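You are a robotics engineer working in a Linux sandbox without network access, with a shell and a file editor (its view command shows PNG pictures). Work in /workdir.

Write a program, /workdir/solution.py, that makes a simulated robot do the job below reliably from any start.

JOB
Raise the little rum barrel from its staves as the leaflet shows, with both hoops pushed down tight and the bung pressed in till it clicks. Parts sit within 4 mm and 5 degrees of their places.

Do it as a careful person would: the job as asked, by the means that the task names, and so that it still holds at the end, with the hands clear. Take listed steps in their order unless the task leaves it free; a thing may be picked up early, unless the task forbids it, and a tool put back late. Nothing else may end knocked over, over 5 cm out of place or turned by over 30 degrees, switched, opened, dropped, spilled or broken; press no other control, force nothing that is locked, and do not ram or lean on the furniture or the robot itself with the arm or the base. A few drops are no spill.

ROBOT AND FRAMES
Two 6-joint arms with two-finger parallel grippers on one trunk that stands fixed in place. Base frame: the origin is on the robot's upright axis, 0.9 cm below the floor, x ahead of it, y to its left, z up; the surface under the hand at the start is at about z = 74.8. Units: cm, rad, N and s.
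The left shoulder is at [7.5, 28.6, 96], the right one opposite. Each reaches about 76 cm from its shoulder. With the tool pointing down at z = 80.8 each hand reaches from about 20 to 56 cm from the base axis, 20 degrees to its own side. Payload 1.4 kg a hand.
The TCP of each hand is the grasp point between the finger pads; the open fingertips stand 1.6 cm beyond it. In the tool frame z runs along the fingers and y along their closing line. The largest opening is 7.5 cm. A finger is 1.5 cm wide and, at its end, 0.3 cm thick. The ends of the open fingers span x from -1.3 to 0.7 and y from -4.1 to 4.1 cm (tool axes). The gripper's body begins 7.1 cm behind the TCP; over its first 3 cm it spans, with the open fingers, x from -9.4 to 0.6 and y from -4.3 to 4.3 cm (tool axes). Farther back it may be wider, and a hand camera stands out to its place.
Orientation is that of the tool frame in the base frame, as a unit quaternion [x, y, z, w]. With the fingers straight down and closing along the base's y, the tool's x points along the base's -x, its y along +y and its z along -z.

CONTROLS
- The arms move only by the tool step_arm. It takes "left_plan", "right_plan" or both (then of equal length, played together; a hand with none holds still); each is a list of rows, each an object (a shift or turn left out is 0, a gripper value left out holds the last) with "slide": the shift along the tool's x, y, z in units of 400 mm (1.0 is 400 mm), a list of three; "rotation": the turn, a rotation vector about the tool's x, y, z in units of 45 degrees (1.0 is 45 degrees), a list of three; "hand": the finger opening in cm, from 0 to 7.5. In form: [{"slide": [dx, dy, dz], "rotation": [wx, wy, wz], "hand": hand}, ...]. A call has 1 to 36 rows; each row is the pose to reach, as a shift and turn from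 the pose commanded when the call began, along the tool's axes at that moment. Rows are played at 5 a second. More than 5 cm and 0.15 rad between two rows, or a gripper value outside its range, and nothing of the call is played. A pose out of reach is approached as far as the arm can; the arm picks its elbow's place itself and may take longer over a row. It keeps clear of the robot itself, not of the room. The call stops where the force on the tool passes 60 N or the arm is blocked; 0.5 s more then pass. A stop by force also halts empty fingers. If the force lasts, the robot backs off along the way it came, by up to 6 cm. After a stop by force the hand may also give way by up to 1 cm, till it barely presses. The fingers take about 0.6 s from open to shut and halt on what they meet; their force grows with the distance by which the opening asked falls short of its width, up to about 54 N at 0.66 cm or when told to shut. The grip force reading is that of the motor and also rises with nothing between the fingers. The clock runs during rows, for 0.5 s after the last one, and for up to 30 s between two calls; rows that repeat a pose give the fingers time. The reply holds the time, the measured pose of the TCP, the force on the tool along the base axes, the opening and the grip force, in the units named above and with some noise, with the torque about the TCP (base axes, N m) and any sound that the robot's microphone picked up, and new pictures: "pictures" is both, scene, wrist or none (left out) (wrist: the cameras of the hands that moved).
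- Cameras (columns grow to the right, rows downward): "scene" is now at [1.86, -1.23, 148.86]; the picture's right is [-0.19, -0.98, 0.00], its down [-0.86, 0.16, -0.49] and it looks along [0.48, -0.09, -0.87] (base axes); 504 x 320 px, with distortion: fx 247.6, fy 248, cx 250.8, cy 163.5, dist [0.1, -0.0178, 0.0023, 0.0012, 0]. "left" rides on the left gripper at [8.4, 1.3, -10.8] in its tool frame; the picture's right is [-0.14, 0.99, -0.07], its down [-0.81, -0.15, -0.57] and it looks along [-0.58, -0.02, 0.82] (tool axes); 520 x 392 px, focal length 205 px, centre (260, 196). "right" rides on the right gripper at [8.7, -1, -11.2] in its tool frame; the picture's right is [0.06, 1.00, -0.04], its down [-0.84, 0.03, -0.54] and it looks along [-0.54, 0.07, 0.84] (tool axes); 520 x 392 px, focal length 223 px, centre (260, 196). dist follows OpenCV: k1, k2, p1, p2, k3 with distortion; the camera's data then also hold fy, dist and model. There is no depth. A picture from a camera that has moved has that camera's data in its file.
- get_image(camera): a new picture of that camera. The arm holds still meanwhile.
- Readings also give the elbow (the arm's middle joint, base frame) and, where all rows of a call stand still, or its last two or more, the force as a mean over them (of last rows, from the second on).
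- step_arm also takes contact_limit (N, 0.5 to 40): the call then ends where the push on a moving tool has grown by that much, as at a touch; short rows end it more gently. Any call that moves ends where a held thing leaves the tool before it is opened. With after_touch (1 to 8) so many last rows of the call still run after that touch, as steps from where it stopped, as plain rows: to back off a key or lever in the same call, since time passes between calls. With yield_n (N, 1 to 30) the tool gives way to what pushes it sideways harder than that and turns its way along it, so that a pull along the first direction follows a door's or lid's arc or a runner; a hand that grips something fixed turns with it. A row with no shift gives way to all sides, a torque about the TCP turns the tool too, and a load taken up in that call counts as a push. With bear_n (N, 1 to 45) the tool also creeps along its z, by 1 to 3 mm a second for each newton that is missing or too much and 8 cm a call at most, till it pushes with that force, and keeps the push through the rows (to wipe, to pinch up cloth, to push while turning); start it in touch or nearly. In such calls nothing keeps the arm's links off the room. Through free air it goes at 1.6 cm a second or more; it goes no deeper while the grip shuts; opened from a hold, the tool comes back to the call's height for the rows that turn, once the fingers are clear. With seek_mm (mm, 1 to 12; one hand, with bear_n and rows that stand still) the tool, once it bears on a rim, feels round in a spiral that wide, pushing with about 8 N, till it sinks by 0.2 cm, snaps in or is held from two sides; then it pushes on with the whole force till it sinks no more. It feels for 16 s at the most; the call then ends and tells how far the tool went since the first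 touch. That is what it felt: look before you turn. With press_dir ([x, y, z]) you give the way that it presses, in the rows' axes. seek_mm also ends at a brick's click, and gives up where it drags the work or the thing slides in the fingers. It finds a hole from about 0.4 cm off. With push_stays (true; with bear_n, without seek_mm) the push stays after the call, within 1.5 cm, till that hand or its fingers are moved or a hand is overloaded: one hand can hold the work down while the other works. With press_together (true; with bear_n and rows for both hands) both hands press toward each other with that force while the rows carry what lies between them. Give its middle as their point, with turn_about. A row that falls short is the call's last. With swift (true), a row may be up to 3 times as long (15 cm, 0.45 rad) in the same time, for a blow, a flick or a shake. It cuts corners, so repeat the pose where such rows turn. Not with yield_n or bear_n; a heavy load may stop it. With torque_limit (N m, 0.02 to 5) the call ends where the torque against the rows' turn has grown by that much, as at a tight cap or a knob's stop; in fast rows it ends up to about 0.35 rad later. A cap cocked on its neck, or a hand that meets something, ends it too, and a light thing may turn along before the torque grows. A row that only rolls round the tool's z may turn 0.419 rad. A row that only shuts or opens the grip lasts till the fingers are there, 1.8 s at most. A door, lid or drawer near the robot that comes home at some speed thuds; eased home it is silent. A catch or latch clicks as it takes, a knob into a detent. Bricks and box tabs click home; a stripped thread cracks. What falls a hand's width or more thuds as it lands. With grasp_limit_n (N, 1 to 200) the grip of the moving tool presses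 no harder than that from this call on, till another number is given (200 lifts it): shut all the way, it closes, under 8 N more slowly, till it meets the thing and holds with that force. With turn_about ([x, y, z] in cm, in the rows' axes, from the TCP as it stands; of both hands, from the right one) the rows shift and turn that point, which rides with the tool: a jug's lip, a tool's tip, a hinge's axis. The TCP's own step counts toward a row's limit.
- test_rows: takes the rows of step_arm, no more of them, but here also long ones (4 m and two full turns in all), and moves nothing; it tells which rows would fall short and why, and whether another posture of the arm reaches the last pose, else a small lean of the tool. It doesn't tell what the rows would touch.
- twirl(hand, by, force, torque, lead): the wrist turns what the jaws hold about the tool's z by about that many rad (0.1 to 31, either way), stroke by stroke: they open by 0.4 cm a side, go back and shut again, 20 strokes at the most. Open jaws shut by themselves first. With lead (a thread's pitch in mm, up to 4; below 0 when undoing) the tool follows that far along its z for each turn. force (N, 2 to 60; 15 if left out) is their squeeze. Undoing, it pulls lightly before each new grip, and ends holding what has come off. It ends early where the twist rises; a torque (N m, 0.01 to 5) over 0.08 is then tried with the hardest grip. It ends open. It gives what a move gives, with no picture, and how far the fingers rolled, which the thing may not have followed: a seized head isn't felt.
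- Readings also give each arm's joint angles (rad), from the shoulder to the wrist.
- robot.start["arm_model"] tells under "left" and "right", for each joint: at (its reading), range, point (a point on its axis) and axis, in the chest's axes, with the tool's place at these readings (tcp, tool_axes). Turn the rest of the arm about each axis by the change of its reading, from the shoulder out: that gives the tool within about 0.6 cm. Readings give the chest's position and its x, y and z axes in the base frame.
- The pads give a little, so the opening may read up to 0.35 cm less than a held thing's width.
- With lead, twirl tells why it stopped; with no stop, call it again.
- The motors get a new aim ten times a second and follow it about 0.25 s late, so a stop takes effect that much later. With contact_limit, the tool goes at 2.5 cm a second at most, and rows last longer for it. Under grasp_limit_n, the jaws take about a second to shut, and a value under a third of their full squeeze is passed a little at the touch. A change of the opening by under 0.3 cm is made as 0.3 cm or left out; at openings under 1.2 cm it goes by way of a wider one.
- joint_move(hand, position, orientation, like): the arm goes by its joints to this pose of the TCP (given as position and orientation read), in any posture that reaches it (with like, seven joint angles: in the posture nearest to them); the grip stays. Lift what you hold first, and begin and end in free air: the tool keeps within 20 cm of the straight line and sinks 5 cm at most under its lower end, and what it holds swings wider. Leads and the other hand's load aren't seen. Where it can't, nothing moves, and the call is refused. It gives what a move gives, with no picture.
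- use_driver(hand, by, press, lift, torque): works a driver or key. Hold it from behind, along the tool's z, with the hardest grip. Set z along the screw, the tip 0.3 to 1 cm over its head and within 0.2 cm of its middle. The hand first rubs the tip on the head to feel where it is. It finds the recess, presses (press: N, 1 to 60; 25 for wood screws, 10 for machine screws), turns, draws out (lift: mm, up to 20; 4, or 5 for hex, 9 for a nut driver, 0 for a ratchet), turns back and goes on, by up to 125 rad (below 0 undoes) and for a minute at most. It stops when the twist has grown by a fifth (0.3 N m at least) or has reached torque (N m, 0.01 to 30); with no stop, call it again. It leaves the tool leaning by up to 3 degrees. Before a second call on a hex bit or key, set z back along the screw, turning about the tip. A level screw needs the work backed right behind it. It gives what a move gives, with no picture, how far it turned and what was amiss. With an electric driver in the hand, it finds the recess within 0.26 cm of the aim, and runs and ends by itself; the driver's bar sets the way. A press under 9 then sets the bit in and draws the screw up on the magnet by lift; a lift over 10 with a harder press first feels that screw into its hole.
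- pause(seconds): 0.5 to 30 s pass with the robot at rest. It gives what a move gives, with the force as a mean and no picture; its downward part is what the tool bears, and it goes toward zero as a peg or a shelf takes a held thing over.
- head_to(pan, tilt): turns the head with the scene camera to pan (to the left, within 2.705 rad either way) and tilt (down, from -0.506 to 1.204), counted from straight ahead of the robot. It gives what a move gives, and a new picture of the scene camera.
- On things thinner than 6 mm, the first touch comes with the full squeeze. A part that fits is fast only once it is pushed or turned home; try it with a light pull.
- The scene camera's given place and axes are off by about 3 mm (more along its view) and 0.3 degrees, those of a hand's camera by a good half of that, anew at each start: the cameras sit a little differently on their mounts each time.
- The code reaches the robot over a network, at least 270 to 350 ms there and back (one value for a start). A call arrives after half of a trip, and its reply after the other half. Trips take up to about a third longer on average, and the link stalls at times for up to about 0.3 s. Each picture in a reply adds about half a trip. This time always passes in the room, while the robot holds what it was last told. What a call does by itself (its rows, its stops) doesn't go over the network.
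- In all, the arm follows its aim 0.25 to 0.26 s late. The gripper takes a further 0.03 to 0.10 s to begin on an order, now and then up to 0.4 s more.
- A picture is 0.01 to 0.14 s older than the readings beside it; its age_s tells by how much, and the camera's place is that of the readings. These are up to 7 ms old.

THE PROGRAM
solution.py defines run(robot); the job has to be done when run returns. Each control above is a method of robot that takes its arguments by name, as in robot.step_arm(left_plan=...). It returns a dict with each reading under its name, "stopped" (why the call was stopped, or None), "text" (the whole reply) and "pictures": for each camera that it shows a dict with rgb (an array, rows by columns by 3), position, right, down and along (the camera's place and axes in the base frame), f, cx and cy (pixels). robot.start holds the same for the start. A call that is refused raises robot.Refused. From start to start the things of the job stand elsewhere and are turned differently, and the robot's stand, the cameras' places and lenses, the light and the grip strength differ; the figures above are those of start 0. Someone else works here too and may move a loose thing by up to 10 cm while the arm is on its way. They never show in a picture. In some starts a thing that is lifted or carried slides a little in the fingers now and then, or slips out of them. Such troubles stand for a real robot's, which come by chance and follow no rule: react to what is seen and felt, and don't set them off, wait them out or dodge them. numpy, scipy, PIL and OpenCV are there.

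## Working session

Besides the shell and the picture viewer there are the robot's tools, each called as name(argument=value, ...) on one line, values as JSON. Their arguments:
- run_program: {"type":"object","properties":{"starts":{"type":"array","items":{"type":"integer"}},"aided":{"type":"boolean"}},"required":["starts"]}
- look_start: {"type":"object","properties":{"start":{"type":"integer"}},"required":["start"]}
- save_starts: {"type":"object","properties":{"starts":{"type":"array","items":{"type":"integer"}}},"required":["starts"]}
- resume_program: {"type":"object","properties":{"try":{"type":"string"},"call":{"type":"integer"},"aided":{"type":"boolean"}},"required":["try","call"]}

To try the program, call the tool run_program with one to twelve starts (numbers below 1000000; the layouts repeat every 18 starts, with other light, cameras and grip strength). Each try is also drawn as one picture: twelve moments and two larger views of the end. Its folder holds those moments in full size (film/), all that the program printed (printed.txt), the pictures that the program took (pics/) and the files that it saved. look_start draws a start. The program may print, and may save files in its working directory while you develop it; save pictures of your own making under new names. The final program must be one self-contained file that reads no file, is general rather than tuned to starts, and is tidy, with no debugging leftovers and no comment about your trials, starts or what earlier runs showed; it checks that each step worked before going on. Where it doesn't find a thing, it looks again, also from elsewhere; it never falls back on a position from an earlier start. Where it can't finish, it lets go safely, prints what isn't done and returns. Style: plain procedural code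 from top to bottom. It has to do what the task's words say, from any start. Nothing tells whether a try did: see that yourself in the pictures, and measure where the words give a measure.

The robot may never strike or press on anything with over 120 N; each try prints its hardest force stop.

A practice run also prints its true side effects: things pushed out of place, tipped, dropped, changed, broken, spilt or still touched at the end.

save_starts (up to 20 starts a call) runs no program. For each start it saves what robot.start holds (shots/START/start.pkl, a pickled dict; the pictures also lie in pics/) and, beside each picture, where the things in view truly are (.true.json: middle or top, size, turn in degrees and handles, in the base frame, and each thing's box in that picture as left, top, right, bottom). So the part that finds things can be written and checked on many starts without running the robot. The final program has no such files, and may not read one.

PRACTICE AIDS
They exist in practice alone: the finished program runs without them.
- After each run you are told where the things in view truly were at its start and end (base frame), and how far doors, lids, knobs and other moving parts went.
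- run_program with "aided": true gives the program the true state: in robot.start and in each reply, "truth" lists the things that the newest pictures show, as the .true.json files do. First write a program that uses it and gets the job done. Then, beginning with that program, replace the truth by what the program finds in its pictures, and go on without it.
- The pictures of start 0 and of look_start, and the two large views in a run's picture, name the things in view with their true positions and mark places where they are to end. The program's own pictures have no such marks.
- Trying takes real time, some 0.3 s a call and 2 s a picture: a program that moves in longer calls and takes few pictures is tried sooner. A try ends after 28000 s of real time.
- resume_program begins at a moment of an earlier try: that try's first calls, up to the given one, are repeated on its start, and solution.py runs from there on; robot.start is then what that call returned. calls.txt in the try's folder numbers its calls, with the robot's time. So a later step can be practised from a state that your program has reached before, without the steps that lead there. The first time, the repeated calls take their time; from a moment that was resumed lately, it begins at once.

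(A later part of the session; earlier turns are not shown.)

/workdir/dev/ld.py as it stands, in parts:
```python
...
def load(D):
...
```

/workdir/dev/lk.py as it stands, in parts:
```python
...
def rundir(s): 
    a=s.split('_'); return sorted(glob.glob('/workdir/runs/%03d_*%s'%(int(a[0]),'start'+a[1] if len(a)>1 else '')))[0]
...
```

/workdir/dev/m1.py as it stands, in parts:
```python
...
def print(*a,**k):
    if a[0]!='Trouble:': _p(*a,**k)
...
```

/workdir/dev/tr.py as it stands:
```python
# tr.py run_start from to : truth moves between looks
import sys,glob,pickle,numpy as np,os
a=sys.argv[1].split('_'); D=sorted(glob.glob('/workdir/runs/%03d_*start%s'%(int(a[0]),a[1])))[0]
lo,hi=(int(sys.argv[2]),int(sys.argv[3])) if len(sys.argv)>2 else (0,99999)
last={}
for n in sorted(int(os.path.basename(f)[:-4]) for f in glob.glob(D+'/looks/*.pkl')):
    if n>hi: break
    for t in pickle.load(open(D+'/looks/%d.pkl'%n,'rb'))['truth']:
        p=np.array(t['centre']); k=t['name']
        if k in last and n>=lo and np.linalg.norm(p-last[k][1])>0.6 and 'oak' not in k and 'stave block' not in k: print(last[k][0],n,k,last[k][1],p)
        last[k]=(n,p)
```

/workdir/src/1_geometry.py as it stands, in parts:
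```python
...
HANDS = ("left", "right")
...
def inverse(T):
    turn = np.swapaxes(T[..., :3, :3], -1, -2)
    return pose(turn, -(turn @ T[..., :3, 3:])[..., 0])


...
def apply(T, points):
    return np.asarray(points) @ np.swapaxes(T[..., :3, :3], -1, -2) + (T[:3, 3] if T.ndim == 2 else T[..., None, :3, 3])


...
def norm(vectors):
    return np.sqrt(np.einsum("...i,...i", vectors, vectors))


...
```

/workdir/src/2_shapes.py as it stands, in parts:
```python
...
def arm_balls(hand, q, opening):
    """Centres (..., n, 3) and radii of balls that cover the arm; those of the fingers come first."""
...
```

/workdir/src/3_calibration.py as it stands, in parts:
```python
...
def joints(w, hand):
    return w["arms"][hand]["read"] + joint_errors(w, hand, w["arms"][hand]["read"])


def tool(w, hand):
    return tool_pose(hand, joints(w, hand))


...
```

```bash
cd /workdir && python3 dev/tr.py 40_46 600 830 2>&1 | cut -c1-120 | tail -20; awk '$1>=631 && $1<=706' runs/040_start46/log.txt | cut -c1-140
```

```text
753 778 barrel foot [43.3 -9.9 76.8] [ 45.8 -11.4  76.8]
753 778 tap stave [ 36.7 -13.2  84.4] [ 38.6 -11.8  84.4]
631 placing [ inf 0.62]
631 take oak stave [65.21  4.44 74.93] left costs [14.4  inf] grip [-3.93  0.4   7.56] [ 0.51 -0.25 -0.82] 7.40
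632      . l [60.   15.19 81.16] op 7.39 F [-6  0  2] e [ 0 -1  5 -2  0 -1]
634     look l smal 63/66 stav 82/24 oak  91/104 oak  92/85
635      . l [61.35 13.03 79.75] op 7.39 F [-5  1  1] e [ 0 -3  4  2 -1 -3]
636     look l smal 58/50 stav 84/23 oak  90/103 oak  94/84
636   steer left miss 0.10 [ 0.08  0.01 -0.05] [-0.14  0.16 -0.02] [0. 0. 0.]
637      . l [62.35 11.63 78.75] op 7.39 F [-7  0  3] e [ 0 -4  5  1  3 -1]
638     look l smal 57/36 stav 84/23 oak  89/102 oak  93/84
638   steer left miss 0.08 [ 0.06  0.   -0.06] [-0.14 -0.06 -0.18] [0. 0. 0.]
639      . l [63.8  10.07 78.73] op 7.39 F [-9  2  2] e [-4 -4  8 -6  7 -1]
640      . l [64.02  9.75 79.31] op 1.50 F [2 0 1] e [ -3   1 -11 -12 -13  12]
641      . l [63.82  9.7  84.88] op 1.47 F [ 2  0 -2] e [-3  5  8 -6 -4  2]
642   inspect 1 0.95 0.95 [-0.05  0.06 -0.1  -0.81 -0.23  0.17]
642     look l *oak  95/90 oak  20/67
642   study o 35 -10.4/-11.0
642 SNAP held real 1176 s, clock 1163, cpu 106, size 0.996
642 pass left [-0.06  0.13  1.94  0.79  1.26  1.63] [-0.69  0.11 -5.6 ] [ 0.04 -0.98  0.19]
643      . l [42.58 23.   94.68] op 1.47 F [3 0 0] e [ 3 -3  0  1  3 -1]
645   inspect 1 0.94 0.94 [ 0.    0.01 -0.   -0.04  0.01  0.03]
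645     look l *oak  94/90 stav 91/47 smal 69/132
645   study o 55 -11.4/-12.0
646      . r [53.89 -1.65 92.36] op 3.47 F [-2 -1  1] e [-210 -186   58  182  172  275]
647      . r [48.67 11.56 88.18] op 3.47 F [-4 -3  1] e [ 0 -5  6  2  1 -1]
650   inspect 1 0.93 0.93 [ 0.01  0.   -0.   -0.03 -0.02  0.03]
650     look lr *oak  92/161 stav 92/54 smal 71/272
650   study o 81 -12.7/-13.8
651      . r [48.6  13.33 87.19] op 3.47 F [-5 -4  1] e [ 0 -2  1  0  0  4]
653     look lr *oak  93/160 stav 91/47 smal 72/266
653   steer right miss 0.08 [-0.01 -0.06 -0.06] [ 0.1   0.1  -0.03] [0. 0. 0.]
654      . r [48.33 15.88 85.66] op 3.47 F [-3 -3  1] e [-1 -5 10 -8  2  3]
656     look lr *oak  90/123 smal 71/242
656   steer right miss 0.09 [ 0.07 -0.   -0.05] [ 0.06  0.11 -0.1 ] [0. 0. 0.]
657      . r [48.35 15.92 85.64] op 1.23 F [-4 -3  0] e [-1 -3  5 -4  1  1]
658      . l [42.53 23.14 94.65] op 3.38 F [ 1  0 -1] e [ 0 -3  3  2  3  1]
659      . l [41.11 24.55 99.13] op 3.38 F [ 0  0 -1] e [ 0  1  2 -1  2 -2]
661   inspect 1 0.94 0.94 [-0.   -0.    0.   -0.02 -0.1   0.03]
661     look lr *oak  94/95 smal 71/250
661   study o 100 -13.7/-14.8
661 SNAP held real 1212 s, clock 1196, cpu 107, size 0.995
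661 pass right [0.68 0.37 2.04 0.11 0.98 0.58] [ 0.17  0.   -0.46] [-0.97 -0.    0.25]
662      . l [ 32.69  42.88 106.34] op 3.38 F [2 0 0] e [ 0  0 -1  3  2  1]
664      . r [29.49  6.29 89.41] op 1.23 F [ 3  2 -1] e [ 45 -17   7 -47 -30  41]
665      . r [30.79  4.6  88.1 ] op 1.23 F [-4 -2  0] e [-1  3  5 -7 -2  5]
667   inspect 12 0.74 0.80 [ 0.16 -0.12 -0.09 -0.24 -1.07  1.09]
667     look r foot 78/91 oak  86/40 stav 94/123
667   study o 112 -13.7/-14.8
668      . l [33.55  8.02 93.08] op 7.17 F [1 1 1] e [-3  2  0  5 -4 -2]
670   inspect 15 0.35 0.78 [-0.14  0.13  0.09  0.21  1.08 -1.14]
670     look lr *oak  77/78 foot 83/184 oak  84/40 stav 94/185 smal 75/118
670   study o 123 -14.0/-15.2
671      . l [34.25  7.68 91.01] op 7.17 F [-1  0  3] e [  4  -7  -2   8 -34  -3]
673     look lr *oak  75/84 foot 84/185 oak  77/37 stav 96/184 oak  44/21
673   steer left miss 1.69 [ 0.97 -0.42 -1.32] [-0.29  0.54 -0.68] [ 0.25  0.22 -0.24]
674      . l [34.99  7.32 90.21] op 7.17 F [-4  2  3] e [  0  -9   4  13 -49  -3]
676     look lr *oak  78/84 foot 82/178 oak  90/36 stav 96/171 oak  62/24
676   steer left miss 1.33 [ 0.7  -0.12 -1.13] [ 0.34  1.   -0.44] [ 0.3   0.28 -0.3 ]
676 TROUBLE the left hand stayed 1.3 cm off its aim 6 ['attempt', 'raise_stave', 'bring', 'fetch', 'pass_on', 'steer']
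676 SNAP step stave 7 real 1246 s, clock 1227, cpu 109, size 0.996
677      . l [33.43 10.8  93.54] op 7.17 F [ 2 -2  0] e [-1 -2  1  3 -2 -1]
678      . l [ 32.7   42.79 106.35] op 7.17 F [ 0  0 -3] e [ 5 -3  3  0  6  9]
680      . r [ 34.2  -41.58 105.92] op 1.23 F [3 0 0] e [ 40  18   5 -29 -22  13]
681      . r [ 32.7  -42.76 106.39] op 1.23 F [ 0  0 -2] e [-1 -1  0  4 -1 -5]
682 placing [ inf 0.61]
682 SNAP held real 1267 s, clock 1248, cpu 110, size 0.996
682 pass right [ 0.71  0.53  1.89 -0.35  1.05  0.86] [ 0.17  0.   -0.46] [-0.97 -0.    0.25]
683      . r [43.75  6.32 93.69] op 1.23 F [-1 -2  0] e [-143  -76  -31  193   61 -109]
684      . r [38.14 12.62 92.28] op 1.23 F [0 0 0] e [-1 -1  4  5 -1 -1]
686   inspect 40 0.45 0.57 [-0.03 -0.11  0.14  0.34  2.11  0.61]
686     look r stav 94/37 smal 75/194 oak  61/24
686   study o 155 -14.0/-15.2
687      . l [41.01 17.3  97.71] op 7.17 F [1 1 2] e [ 0 10 -8  8  1 -3]
690   inspect 40 0.17 0.58 [ 0.29 -0.03  0.02  0.84 -1.21  1.24]
690     look lr *oak  56/60 stav 88/73 smal 80/392 oak  62/24
690   study o 159 -14.2/-15.1
691      . l [42.69 14.56 97.62] op 7.17 F [-3  2 -2] e [ 2  0  8 -7  7  0]
693     look lr *oak  14/63 stav 84/47 smal 79/385 oak  63/24
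693   steer left miss 0.26 [0.09 0.04 0.24] [ 0.2  -0.34  0.33] [-0.   -0.01  0.04]
694      . l [44.12 14.08 95.54] op 7.15 F [-3  1  0] e [-2 -7  6  0  3 -1]
696     look lr *oak  25/57 stav 87/45 smal 81/365 oak  57/26
696   steer left miss 0.17 [ 0.04  0.12 -0.11] [-0.43  0.1   0.57] [ 0.01 -0.01  0.03]
697      . l [44.29 14.09 95.63] op 7.17 F [-3  1  0] e [-1 -1 -2  1  3 -4]
699     look lr *oak  33/59 stav 87/43 smal 82/363 oak  60/26
699   steer left miss 0.21 [-0.11  0.1  -0.14] [-0.75  0.09  0.14] [ 0.01 -0.01  0.03]
700      . l [44.34 14.06 95.54] op 7.17 F [ 5 -1  2] e [-1  2 -3  3  6 -1]
702     look lr *oak  34/59 stav 87/42 smal 81/367 oak  58/26
702   steer left miss 0.14 [-0.13  0.07  0.01] [ 0.05 -0.36 -0.05] [ 0.01 -0.01  0.03]
703      . l [44.49 13.67 95.74] op 0.00 F [ 2 -1  2] e [ -4  -2   0 -16 -21  -2]
704      . l [44.54 13.95 95.67] op 7.20 F [1 0 0] e [ -5  -2   1 -13  -7   0]
705      . l [41.8  15.   99.65] op 7.20 F [-1 -1 -2] e [-2  4 -5  5  1 -2]
705 TROUBLE the left hand missed its grip on the oak stave 6 ['attempt', 'raise_stave', 'bring', 'fetch', 'pass_on', 'close_on']
705 SNAP step stave 7 real 1307 s, clock 1285, cpu 112, size 0.995
706      . l [ 32.71  42.91 106.32] op 7.20 F [ 1 -1 -2] e [ 4 -1  3 -2 10  2]
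```

```bash
cd /workdir && python3 dev/lk.py 40_46 3 1 661r 667r 670l 670r 676l 690l
```

```text
(no output)
```

View /workdir/pics/m.png

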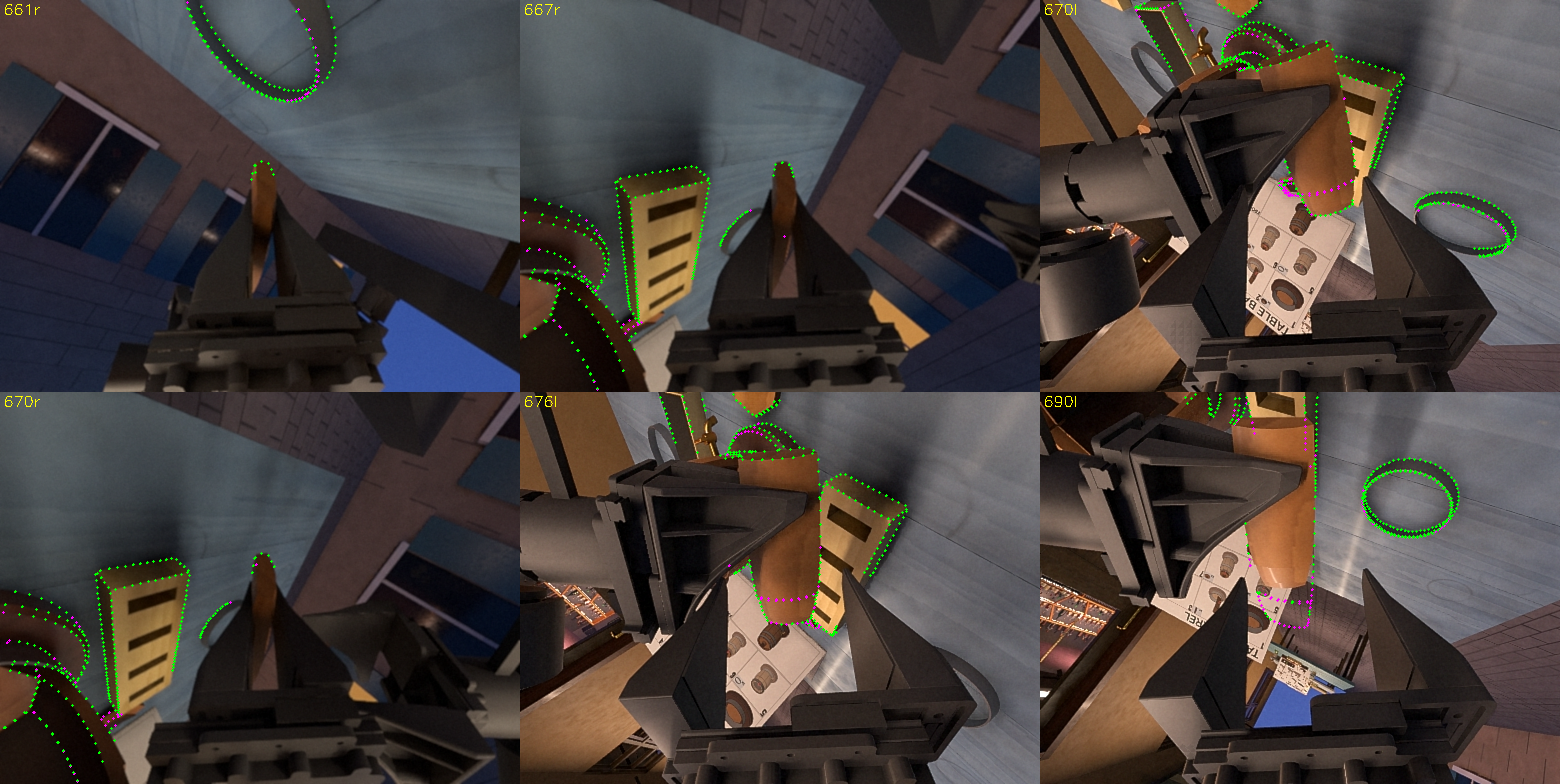

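```bash
cd /workdir && grep "TROUBLE.*stayed" runs/040_*/log.txt | sed -E "s/runs.040_//; s/.log.txt//; s/', '/ /g" | cut -c1-170; sed -n 120,166p src/2_shapes.py; grep -n "def settle" -A26 src/5_fitting.py
```

```text
start37:362 TROUBLE the left hand stayed 1.6 cm off its aim 6 ['attempt raise_stave bring fetch pass_on steer']
start37:1077 TROUBLE the left hand stayed 0.9 cm off its aim 6 ['attempt ready_foot place_foot slide_foot approach steer']
start37:1147 TROUBLE the right hand stayed 1.7 cm off its aim 8 ['attempt raise_stave bring fetch pick_up take approach steer']
start42:1064 TROUBLE the right hand stayed 1.8 cm off its aim 4 ['attempt fit_hoop press steer']
start42:1141 TROUBLE the left hand stayed 1.6 cm off its aim 4 ['attempt fit_hoop press steer']
start46:434 TROUBLE the right hand stayed 0.8 cm off its aim 8 ['attempt raise_stave bring fetch pick_up take approach steer']
start46:676 TROUBLE the left hand stayed 1.3 cm off its aim 6 ['attempt raise_stave bring fetch pass_on steer']
start46:916 TROUBLE the right hand stayed 1.2 cm off its aim 6 ['attempt ready_foot place_foot slide_foot approach steer']
start46:1144 TROUBLE the right hand stayed 1.2 cm off its aim 3 ['attempt raise_stave steer']
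start47:711 TROUBLE the right hand stayed 0.9 cm off its aim 8 ['attempt raise_stave bring fetch pick_up take approach steer']
start49:612 TROUBLE the left hand stayed 0.9 cm off its aim 3 ['attempt raise_stave steer']
start49:689 TROUBLE the right hand stayed 0.9 cm off its aim 8 ['attempt raise_stave bring fetch pick_up take approach steer']

FINGER_SECTIONS = np.array([[-6.4, -6.0, 0.9, 2.4], [-4.6, -4.7, 0.8, 2.15], [-1.3, -2.6, 0.7, 0.7],
                            [0.0, -1.75, 0.7, 0.45], [1.6, -0.6, 0.55, 0.2]])   # z, back x, front x, thickness
FINGERTIP = 1.6


def gripper_shape(opening):
    """The gripper, a little oversize, as it hides things in pictures."""
    half, slack = opening / 2, 0.3
    wide = max(half + 2.4, 4.4) + slack
    parts = [loft(capped([rectangle(-7.7, -1.1, -3.3, 3.3, z) for z in (-21, -9)]), ROBOT),
             loft(capped([rectangle(-9.7, 0.9, -4.7, 4.7, z) for z in (-10.3, -7)]), ROBOT),
             loft(capped([rectangle(-9.7, 1.2, -wide, wide, z) for z in (-7.7, -6)]), ROBOT)]
    for side in (-1, 1):
        rings = [rectangle(back - slack, front + slack, *sorted([side * (half - slack), side * (half + thick + slack)]),
                           z + slack * (z > 1)) for z, back, front, thick in FINGER_SECTIONS]
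        parts.append(loft(capped(rings), ROBOT))
    return solid(parts)


def finger_balls():
    balls = []
    for z, count in ((1.45, 3), (0.9, 3), (0.3, 4), (-0.4, 4), (-1.2, 4), (-2.1, 4), (-3.2, 3), (-4.4, 3), (-5.8, 3)):
        back, front, thick = (np.interp(z, FINGER_SECTIONS[:, 0], column) for column in FINGER_SECTIONS.T[1:])
        radius = max(thick / 2, 0.15)
        balls += [(x, radius, z, radius) for x in np.linspace(back + radius, front - radius, count)]
    return np.array(balls + [(-8.2, 1.2, -6.9, 1.2)])


FINGER_BALLS = finger_balls()
PALM_BALLS = np.array([(x, y, -8.3, 2.0) for x in (-7.7, -4.4, -1.1) for y in (-2.9, 0, 2.9)]
                      + [(-4.4, 0, -12, 3.2), (-4.4, 0, -16.6, 3.6), (2.5, 0, -10.6, 1.2), (5.2, 0, -11.3, 1.2),
                         (9.0, 0, -12.0, 3.0)])


def arm_balls(hand, q, opening):
    """Centres (..., n, 3) and radii of balls that cover the arm; those of the fingers come first."""
    T, points, axes = arm_frames(hand, q)
    finger = FINGER_BALLS + [0, opening / 2, 0, 0]
    tool = np.concatenate([finger, finger * [1, -1, 1, 1], PALM_BALLS])
    shoulder, elbow, knuckle, wrist = (points[..., k, :] for k in (1, 2, 3, 4))
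    ahead = -SIDE[hand] * axes[..., 4, :]
    links = [(wrist + 6.5 * ahead, 4.2), ((wrist + knuckle) / 2 + 4 * ahead, 4.0), (knuckle, 4.8), (elbow, 6.5)]
    links += [(elbow + share * (knuckle - elbow), 4.5) for share in (0.2, 0.4, 0.6, 0.8)]
    links += [(shoulder + share * (elbow - shoulder), 4.0) for share in (0.55, 0.75)]
    return (np.concatenate([apply(T, tool[:, :3]), np.stack([centre for centre, _ in links], -2)], -2),
            np.r_[tool[:, 3], [radius for _, radius in links]])
98:def settle(w, views, thing, others, reaches, spread):
99-    """Moves a thing to where its edges fit the views best, and gives their support there."""
100-    first, share = thing["T"], 0.0
101-    rest = [faces_in_view(w, view, others) for view in views]
102-    for reach in reaches:
103-        matches = [edge_matches(w, view, faces_in_view(w, view, [thing], faces), thing, reach)
104-                   for view, faces in zip(views, rest)]
105-        if not any(matches):
106-            return 0.0
107-        found = joined([match for match in matches if match])
108-        change, _, fits = best_change(found, found["by thing"], np.diag(spread ** -2), difference(thing["T"], first), reach)
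109-        thing["T"], share = nudged(thing["T"], change), support(found["plain"], fits)
110-    return share
111-
112-
113-def holder(w, thing):
114-    return next((hand for hand in HANDS if w["arms"][hand]["held"] is thing), None)
115-
116-
117-def thing_slopes(w, thing, count):
118-    """How a thing's pose changes with the world's terms; those of a held thing are its pose in the hand."""
119-    slopes, hand = np.zeros((6, count)), holder(w, thing)
120-    slopes[:, thing["terms"]] = np.eye(6)
121-    if hand:
122-        arm = w["arms"][hand]
123-        slopes[:, thing["terms"]] = np.kron(np.eye(2), tool(w, hand)[:3, :3])
124-        slopes[:, ARM_TERMS[hand]] = jacobian(hand, joints(w, hand), thing["T"][:3, 3]) @ error_terms(w, hand, arm["read"], arm["way"])
```

```bash
cd /workdir && cat > /tmp/a.py <<'E'
__name__='x'; exec(open('/workdir/dev/lk.py').read())
for r,ns in (('40_46',(670,673,676)),('40_37',(356,359,362))):
    for n in ns:
        try: d=pickle.load(open(rundir(r)+'/looks/%d.pkl'%n,'rb'))
        except: continue
        w=d; (a,ra),(b,rb)=[arm_balls(h,joints(w,h),w['arms'][h]['opening']) for h in HANDS]
        g=cdist(a,b)-ra[:,None]-rb
        print(r,n,end=' ')
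        for k in np.argsort(g,None)[[0,3]]:
            i,j=np.unravel_index(k,g.shape); print('%.2f'%g[i,j],i,apply(inverse(tool(w,'left')),a[i]).round(1),j,apply(inverse(tool(w,'right')),b[j]).round(1),end=' | ')
        print('links',g[-10:].min().round(1),g[:,-10:].min().round(1),'palm',g[-24:-10].min().round(1),g[:,-24:-10].min().round(1))
E
python3 /tmp/a.py; awk '$1>=350 && $1<=362' runs/040_start37/log.txt | cut -c1-140;  python3 dev/lk.py 40_37 2 1 362l 362r
```

```text
40_46 670 0.35 34 [ 0.4 -3.7  1.5] 25 [-3.5  1.6 -4.4] | 0.68 33 [-0.1 -3.7  1.5] 28 [-4.4  1.8 -5.8] | links 12.4 7.1 palm 6.7 1.8
40_46 673 0.56 34 [ 0.4 -3.7  1.4] 25 [-3.5  1.6 -4.4] | 0.99 34 [ 0.4 -3.7  1.4] 22 [-3.   1.4 -3.2] | links 13.3 8.8 palm 7.1 2.8
40_46 676 0.86 34 [ 0.4 -3.7  1.4] 25 [-3.5  1.6 -4.4] | 1.25 33 [-0.1 -3.7  1.4] 25 [-3.5  1.6 -4.4] | links 13.5 9.1 palm 7.3 3.1
40_37 356 8.28 34 [ 0.4 -2.1  1.5] 31 [-8.2  3.6 -6.9] | 8.73 41 [ 0.5 -2.2  0.3] 31 [-8.2  3.6 -6.9] | links 21.1 15.1 palm 13.4 8.8
40_37 359 7.00 34 [ 0.4 -2.1  1.4] 31 [-8.2  3.6 -6.9] | 7.21 45 [ 0.4 -2.2 -0.4] 31 [-8.2  3.6 -6.9] | links 18.1 14.0 palm 10.5 7.5
40_37 362 5.87 34 [ 0.4 -2.1  1.5] 31 [-8.2  3.6 -6.9] | 6.13 33 [-0.1 -2.1  1.4] 31 [-8.2  3.6 -6.9] | links 17.9 12.8 palm 10.0 6.4
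350   inspect 40 0.53 0.64 [-0.16  0.07 -0.05  0.48  0.12 -1.38]
350     look r *oak  67/28 stav 97/116 oak  95/55 foot 84/44 oak  92/57
350   study o 46 -0.2/0.0
351      . l [ 53.    13.04 103.81] op 3.93 F [-5  1 -2] e [-328 -460  -40  685  370 -439]
352      . l [47.12 -9.39 93.35] op 3.93 F [1 0 1] e [ 13 -23   0   2   9 -10]
353      . l [47.03 -9.1  92.34] op 3.93 F [0 0 3] e [ 3 -9 11 -2  6 -1]
356   inspect 34 0.35 0.89 [ 0.16 -0.06  0.09 -0.47 -0.25  1.39]
356     look lr *oak  89/80 foot 84/167 head 95/101 oak  92/57 stav 91/189
356   study o 61 -0.8/-0.3
357      . l [ 46.53 -10.76  92.49] op 3.89 F [ 3  1 -3] e [-12  22   0  36  19  -9]
359     look lr *oak  86/75 foot 82/192 head 93/100 oak  92/56 stav 93/186
359   steer left miss 2.84 [ 0.59  2.77 -0.18] [-2.84 -0.04 -2.81] [-0.18 -0.3   0.8 ]
360      . l [ 46.34 -11.47  93.59] op 3.89 F [-1  4 -4] e [-12  11  12  41  19 -10]
362     look lr *oak  33/92 foot 85/179 head 95/100 oak  91/56 stav 95/184
362   steer left miss 1.64 [ 0.55  1.47 -0.5 ] [-3.25 -0.43 -1.76] [-0.12 -0.3   0.8 ]
362 TROUBLE the left hand stayed 1.6 cm off its aim 6 ['attempt', 'raise_stave', 'bring', 'fetch', 'pass_on', 'steer']
362 SNAP step stave 2 real 723 s, clock 792, cpu 111, size 1.054
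```

View /workdir/pics/m.png

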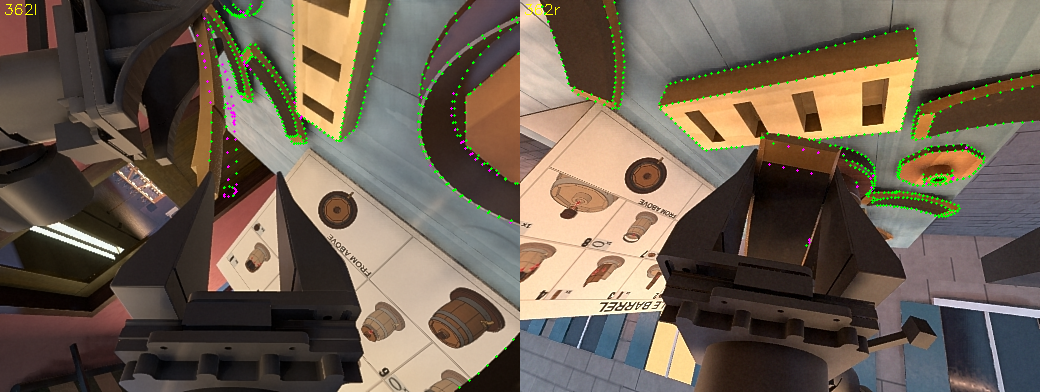

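```bash
cd /workdir && awk '$1>=733 && $1<=779' runs/040_start46/log.txt | cut -c1-120 | grep -v study; grep -n "def take_stock" -A24 src/6_finding.py; grep -n "def standing_places" -A22 src/6_finding.py
```

```text
733     look lllllll oak  72/108 smal 80/1060 foot 86/273 stav 91/422 oak  84/108
733 stock foot:86 leaf:0 stav:91 stav:85 head:93 tap :60 oak :79 oak :88 oak :0 oak :84 oak :61 oak :72 oak :89 bung:0 w
733 placing [ inf 0.62]
733 SNAP held real 1379 s, clock 1354, cpu 115, size 0.995
733 pass right [0.66 0.52 1.65 0.62 0.86 0.71] [ 0.17  0.   -0.46] [-0.97 -0.    0.25]
734      . r [30.94  5.94 91.75] op 1.23 F [-4 -2 -1] e [ 1 -3  6 -5  0  3]
736   inspect 17 0.00 0.77 [-0.12 -0.19 -0.03 -1.4  -0.2   0.61]
736     look r foot 79/115 oak  68/36 stav 95/68
737      . l [34.36 11.39 94.97] op 7.23 F [0 0 2] e [-1 -1  6 -2  1  2]
740   inspect 40 0.28 0.44 [ 0.01  0.27  0.07 -0.55 -0.4  -1.07]
740     look lr *oak  25/87 foot 76/115 oak  74/36 tap  48/44 stav 93/131
740 TROUBLE the oak stave is not where it was thought to be 6 ['attempt', 'raise_stave', 'bring', 'fetch', 'pass_on', 'c
740 SNAP step stave 7 real 1400 s, clock 1371, cpu 116, size 0.995
741      . l [ 32.66  42.82 106.44] op 7.23 F [-1 -1 -2] e [ 0 -7  5 -3  0  1]
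743      . r [ 46.7  -13.62 104.4 ] op 1.23 F [2 1 1] e [ 605  295  -42 -490 -479  576]
744      . r [ 32.72 -42.83 106.23] op 1.23 F [2 0 0] e [ 0  4  2  0 -3  0]
745 placing [0.53 0.74]
745 SNAP held real 1426 s, clock 1395, cpu 117, size 0.995
745 pass right [0.76 0.81 1.22 0.92 1.16 1.14] [0.16 0.   1.03] [-0.97 -0.    0.25]
746      . r [38.52  8.82 95.95] op 1.23 F [-7 -4 -3] e [ -80  -68 -215  110  -16 -356]
747      . r [33.71 10.54 87.27] op 1.23 F [-2 -1  1] e [ 1  5  3 -8  1  1]
749   inspect 11 0.79 0.81 [-0.05 -0.07  0.02 -0.29 -0.09  1.25]
749     look r foot 74/133 stav 92/42 smal 65/74
750      . l [40.15 15.03 88.53] op 7.23 F [-1  0  2] e [ 1  2  6 -3  0  2]
753   inspect 40 0.28 0.39 [ 0.19  0.38  0.15 -0.75  1.01 -1.88]
753     look lr *oak  20/85 smal 75/41 foot 75/133 stav 84/132
753 TROUBLE the oak stave is not where it was thought to be 7 ['attempt', 'recover', 'lay_aside', 'set_down', 'fetch', '
753 SNAP step stave 7 real 1450 s, clock 1417, cpu 119, size 0.995
754      . l [ 32.68  42.91 106.39] op 7.23 F [2 1 0] e [ 0 -2  3 -1  2 -1]
756      . r [ 35.94 -38.86 105.37] op 1.23 F [2 0 0] e [112  73 -31 -11 -55 138]
757      . r [ 32.67 -42.86 106.39] op 1.23 F [ 3 -1  2] e [-4  0  0  1 -7 -2]
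759      . l [ 36.01  28.77 102.45] op 0.00 F [1 2 2] e [ -2   0  -3   4   0 -10]
762      . l [25.55 37.   95.72] op 0.00 F [-1  0 -1] e [ 0  6  0 -2 -1 -2]
765      . l [52.63  4.66 98.24] op 0.00 F [-4  2 -1] e [-2 -2  5 -8 -2  5]
768      . l [45.11 38.57 97.5 ] op 0.00 F [-1  0 -1] e [-1  2  2  4 -1 -1]
771      . l [ 45.71  49.38 103.61] op 0.00 F [5 1 3] e [4 0 3 0 5 3]
774      . l [ 35.95  48.08 106.1 ] op 0.00 F [4 0 2] e [-1 -2  0  1 -6  1]
777      . l [ 32.72  43.   106.16] op 0.00 F [ 0 -1 -2] e [-3  3  5 -4  0 -3]
778     look llllll smal 82/669 foot 87/113 stav 91/397 tap  36/28 oak  58/46
778 stock foot:87 leaf:0 stav:91 stav:83 head:92 tap :36 oak :88 oak :0 oak :0 oak :0 oak :11 oak :58 oak :0 bung:0 wide
778 SNAP step foot real 1528 s, clock 1483, cpu 125, size 0.995
778 placing [0.53 0.77]
778 SNAP held real 1529 s, clock 1483, cpu 126, size 0.995
778 pass right [ 0.73  0.5   1.45  0.9   1.18 -0.99] [-1.08 -0.25  6.83] [ 0.21 -0.08 -0.97]
779      . r [36.9   1.61 91.66] op 1.23 F [-3 -3  0] e [-2  0  4 -1 -1  6]
321:def take_stock(w, views):
322-    """Checks the things against these views, and finds those that are missing or have been moved."""
323-    for keenness in range(4):
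324-        fit_world(w, views, (4, 2), PLAY, 60)
325-        for thing in known(w, the(w, "leaflet")):
326-            least = 0.35 if thing["seat"] is not None else 0.5 if thing["kind"] in HOOPS else 0.73
327-            if keenness < 2 and thing["support"] < least and thing["shown"] > 40 and not holder(w, thing):
328-                lose(thing)
329-        if keenness == 3 or len(known(w)) == len(KINDS):
330-            break
331-        find_things(w, views, KINDS, keenness)
332-    study_staves(w, views, loose(w, *STAVES))
333-
334-
335-def find_size(w, views):
336-    """Finds the size that the parts come in, from the staves."""
337-    find_things(w, views, ["oak stave"])
338-    forget(w, [SIZE_TERM], 0.05)
339-    fit_world(w, views, (8, 6, 4, 3), PLAY / 3, 45)
340-    for thing in known(w):
341-        lose(thing)
143:def standing_places(w, views, images):
144-    """Poses of staves that seem to stand on end."""
145-    wood = [image[[OAK, CHAR, WALNUT, FELT]].max(0) for image in images]
146-    tall = np.mean([cv2.dilate(layer(views, wood, w["table"] + height), np.ones((2, 2))) for height in (4, 7, 10, 13)], 0)
147-    cells, probe, places = np.argwhere(w["inside"] > 2), probes(w, "oak stave", None, 160), []
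148-    for cell in cells[peaks(cells, (tall - 0.5 * cv2.blur(tall, (21, 21)))[w["inside"] > 2], 0.42, 3)]:
149-        yaw, out, aside = grid(np.arange(0, 6.2, 0.3), [-0.3, 0.5, 1.3], [-1, 0, 1])
150-        poses = shift(*AREA[0] + CELL * cell, w["table"] + 8.2) @ spin(EZ, yaw) @ shift(out, aside)
151-        scores = colour_scores(w, views, images, "oak stave", poses, probe)
152-        places += [poses[scores.argmax()]] if scores.max() > 0.3 else []
153-    slot, yaw = grid(BLOCK_SLOTS, [-np.pi / 2, np.pi / 2])
154-    slots = {"stave block": shift(0, w["size"] * slot) @ spin(EZ, yaw) @ shift(*w["size"] * np.array([1.31, 0, 7])) @ spin(EY, 0.03),
155-             "foot": stave_seat(w, np.arange(0, 8, 0.5 if the(w, "foot")["seat"] is None else 1), lean=0.02)}
156-    for poses in [thing["T"] @ slots[thing["kind"]] for thing in known(w) if thing["kind"] in slots and thing["T"][2, 2] > 0.9]:
157-        places += list(poses[colour_scores(w, views, images, "oak stave", poses, probe) > 0.3])
158-    return places
159-
160-
161-def colour_scores(w, views, images, kind, poses, probe):
162-    """For each pose, from 0 to 1: how well the pictures show the thing's paints there, and other ones around it."""
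163-    shape, turns = SHAPES[kind], poses[:, :3, :3].transpose(0, 2, 1)
164-    points, normals, paint, weight = probe
165-    rim = np.linspace(0, len(shape["edge"]) - 1, 100).astype(int)
```

```bash
cd /workdir && cat > /tmp/a.py <<'E'
import re,glob,numpy as np
R=[]
for D in sorted(glob.glob('/workdir/runs/0[34][09]*')):
    if D[-11:-8]=='030': continue
    try: L=open(D+'/log.txt').read().split('\n')
    except: continue
    for a,b in zip(L,L[1:]):
        m=re.search(r'look (\w+) \*(\w+) +(\d+)/(\d+)',b)
        if ' inspect ' in a and m:
            v=[float(x) for x in re.findall(r'-?\d+\.?\d*',a)]
            R.append((D[-11:].replace('_start','_'),int(v[0]),m[1],m[2],int(v[1]),v[2],v[3],int(m[3]),int(m[4]),round(np.linalg.norm(v[4:7]),2),round(np.linalg.norm(v[7:10]),1)))
for n in (1,2):
    S=[r for r in R if len(r[2])==n]; print(n,len(S),'share pct',np.percentile([r[6] for r in S],[1,5,20,50]),'shown',np.percentile([r[8] for r in S],[1,5,20,50,90]))
    print(*[' '.join(map(str,r)) for r in S if r[4]>1 and (r[10]>0.7 or r[9]>.12 or r[6]<.7)],sep='; ')
E
python3 /tmp/a.py; grep -n "def support" -A6 src/5_fitting.py; grep -n '"shown"' src/5_fitting.py
```

```text
1 270 share pct [0.4797 0.6845 0.81   0.87  ] shown [22.   26.45 36.   54.   85.3 ]
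039_24 697 l oak 40 0.61 0.62 56 34 0.02 0.1; 039_25 99 l tap 40 0.58 0.61 63 34 0.27 1.4; 039_25 217 l oak 36 0.65 0.67 65 40 0.01 0.1; 039_25 498 r oak 40 0.33 0.64 52 27 0.31 1.3; 039_27 546 r oak 12 0.33 0.79 82 42 0.12 1.5; 039_28 330 r oak 40 0.19 0.38 24 57 0.45 2.9; 039_28 333 r oak 40 0.13 0.32 8 58 0.15 1.0; 039_28 731 l oak 10 0.76 0.8 79 26 0.19 0.4; 039_28 1215 r oak 40 0.64 0.64 65 27 0.1 0.6; 039_28 1220 r oak 18 0.57 0.76 85 24 0.18 1.5; 039_29 554 l oak 27 0.4 0.72 58 21 0.32 3.0; 039_29 1051 r oak 4 0.71 0.87 88 89 0.09 1.6; 040_37 350 r oak 40 0.53 0.64 67 28 0.18 1.5; 040_37 917 l oak 40 0.39 0.39 39 34 0.22 0.9; 040_42 499 r oak 15 0.77 0.78 78 31 0.15 1.1; 040_42 878 l oak 40 0.2 0.58 65 35 0.34 2.9; 040_42 882 l oak 40 0.63 0.64 65 39 0.07 0.5; 040_43 357 l oak 34 0.62 0.68 66 48 0.02 0.1; 040_47 138 r oak 40 0.2 0.62 65 33 0.27 3.9; 040_47 295 r oak 33 0.69 0.69 68 55 0.0 0.0; 040_49 178 r oak 10 0.8 0.8 80 58 0.2 0.2; 040_49 706 l oak 40 0.24 0.52 61 44 0.19 1.1; 040_49 709 l oak 18 0.61 0.76 75 43 0.21 0.8; 040_49 827 r oak 37 0.09 0.96 95 67 0.3 2.4; 040_50 727 r oak 5 0.13 0.94 93 82 0.12 1.3; 040_50 1064 l oak 17 0.33 0.77 79 22 0.3 3.0
2 288 share pct [0.5635 0.7235 0.83   0.89  ] shown [ 60.87  85.   106.4  136.   176.  ]
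039_24 719 lr oak 35 0.63 0.68 66 115 0.02 0.2; 039_25 104 lr tap 22 0.39 0.76 76 103 0.25 1.2; 039_25 406 lr oak 31 0.58 0.73 78 78 0.26 1.4; 039_25 507 lr oak 21 0.21 0.75 77 69 0.15 1.7; 039_27 722 lr oak 6 0.61 0.85 86 88 0.09 0.8; 039_28 337 lr oak 40 0.19 0.57 58 105 0.22 2.5; 039_28 348 lr oak 40 0.63 0.65 72 145 0.03 0.9; 039_28 462 lr oak 33 0.68 0.69 67 152 0.0 0.0; 039_28 689 lr oak 40 0.57 0.57 55 73 0.1 0.5; 039_28 736 lr oak 38 0.51 0.66 69 108 0.22 1.5; 039_28 750 lr oak 13 0.54 0.88 88 125 0.36 1.2; 039_29 563 lr oak 7 0.81 0.83 89 85 0.05 0.9; 040_37 356 lr oak 34 0.35 0.89 89 80 0.19 1.5; 040_37 921 lr oak 35 0.66 0.68 67 91 0.01 0.1; 040_42 503 lr oak 15 0.46 0.78 75 105 0.17 1.2; 040_42 887 lr oak 3 0.62 0.86 88 139 0.24 1.2; 040_43 630 lr oak 13 0.48 0.8 84 82 0.14 1.4; 040_43 719 lr oak 7 0.5 0.9 90 107 0.3 1.9; 040_46 670 lr oak 15 0.35 0.78 77 78 0.21 1.6; 040_46 690 lr oak 40 0.17 0.58 56 60 0.29 1.9; 040_46 740 lr oak 40 0.28 0.44 25 87 0.28 1.3; 040_46 753 lr oak 40 0.28 0.39 20 85 0.45 2.3; 040_46 785 lr oak 40 0.43 0.52 32 42 0.26 1.6; 040_46 798 lr oak 23 0.37 0.89 89 86 0.21 1.5; 040_47 145 lr oak 8 0.39 0.81 79 102 0.11 1.3; 040_47 869 lr oak 11 0.27 0.8 80 79 0.26 1.3; 040_47 997 lr oak 36 0.61 0.67 66 98 0.04 0.3; 040_47 1008 lr oak 32 0.59 0.78 78 112 0.07 1.4
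92:def support(plain, fits):
93-    """The share of a thing's edges that the pictures show where they should be; faint edges count less."""
94-    weight = np.where(plain, 0.25, 1.0)
95-    return dot(weight, np.minimum(fits / 0.4, 1)) / (weight.sum() + 2)
96-
97-
98-def settle(w, views, thing, others, reaches, spread):
150:            thing["shown"], thing["support"] = 0, 0.0
167:            thing["shown"], thing["support"] = its.sum(), support(found["plain"][its], fits[its])
```

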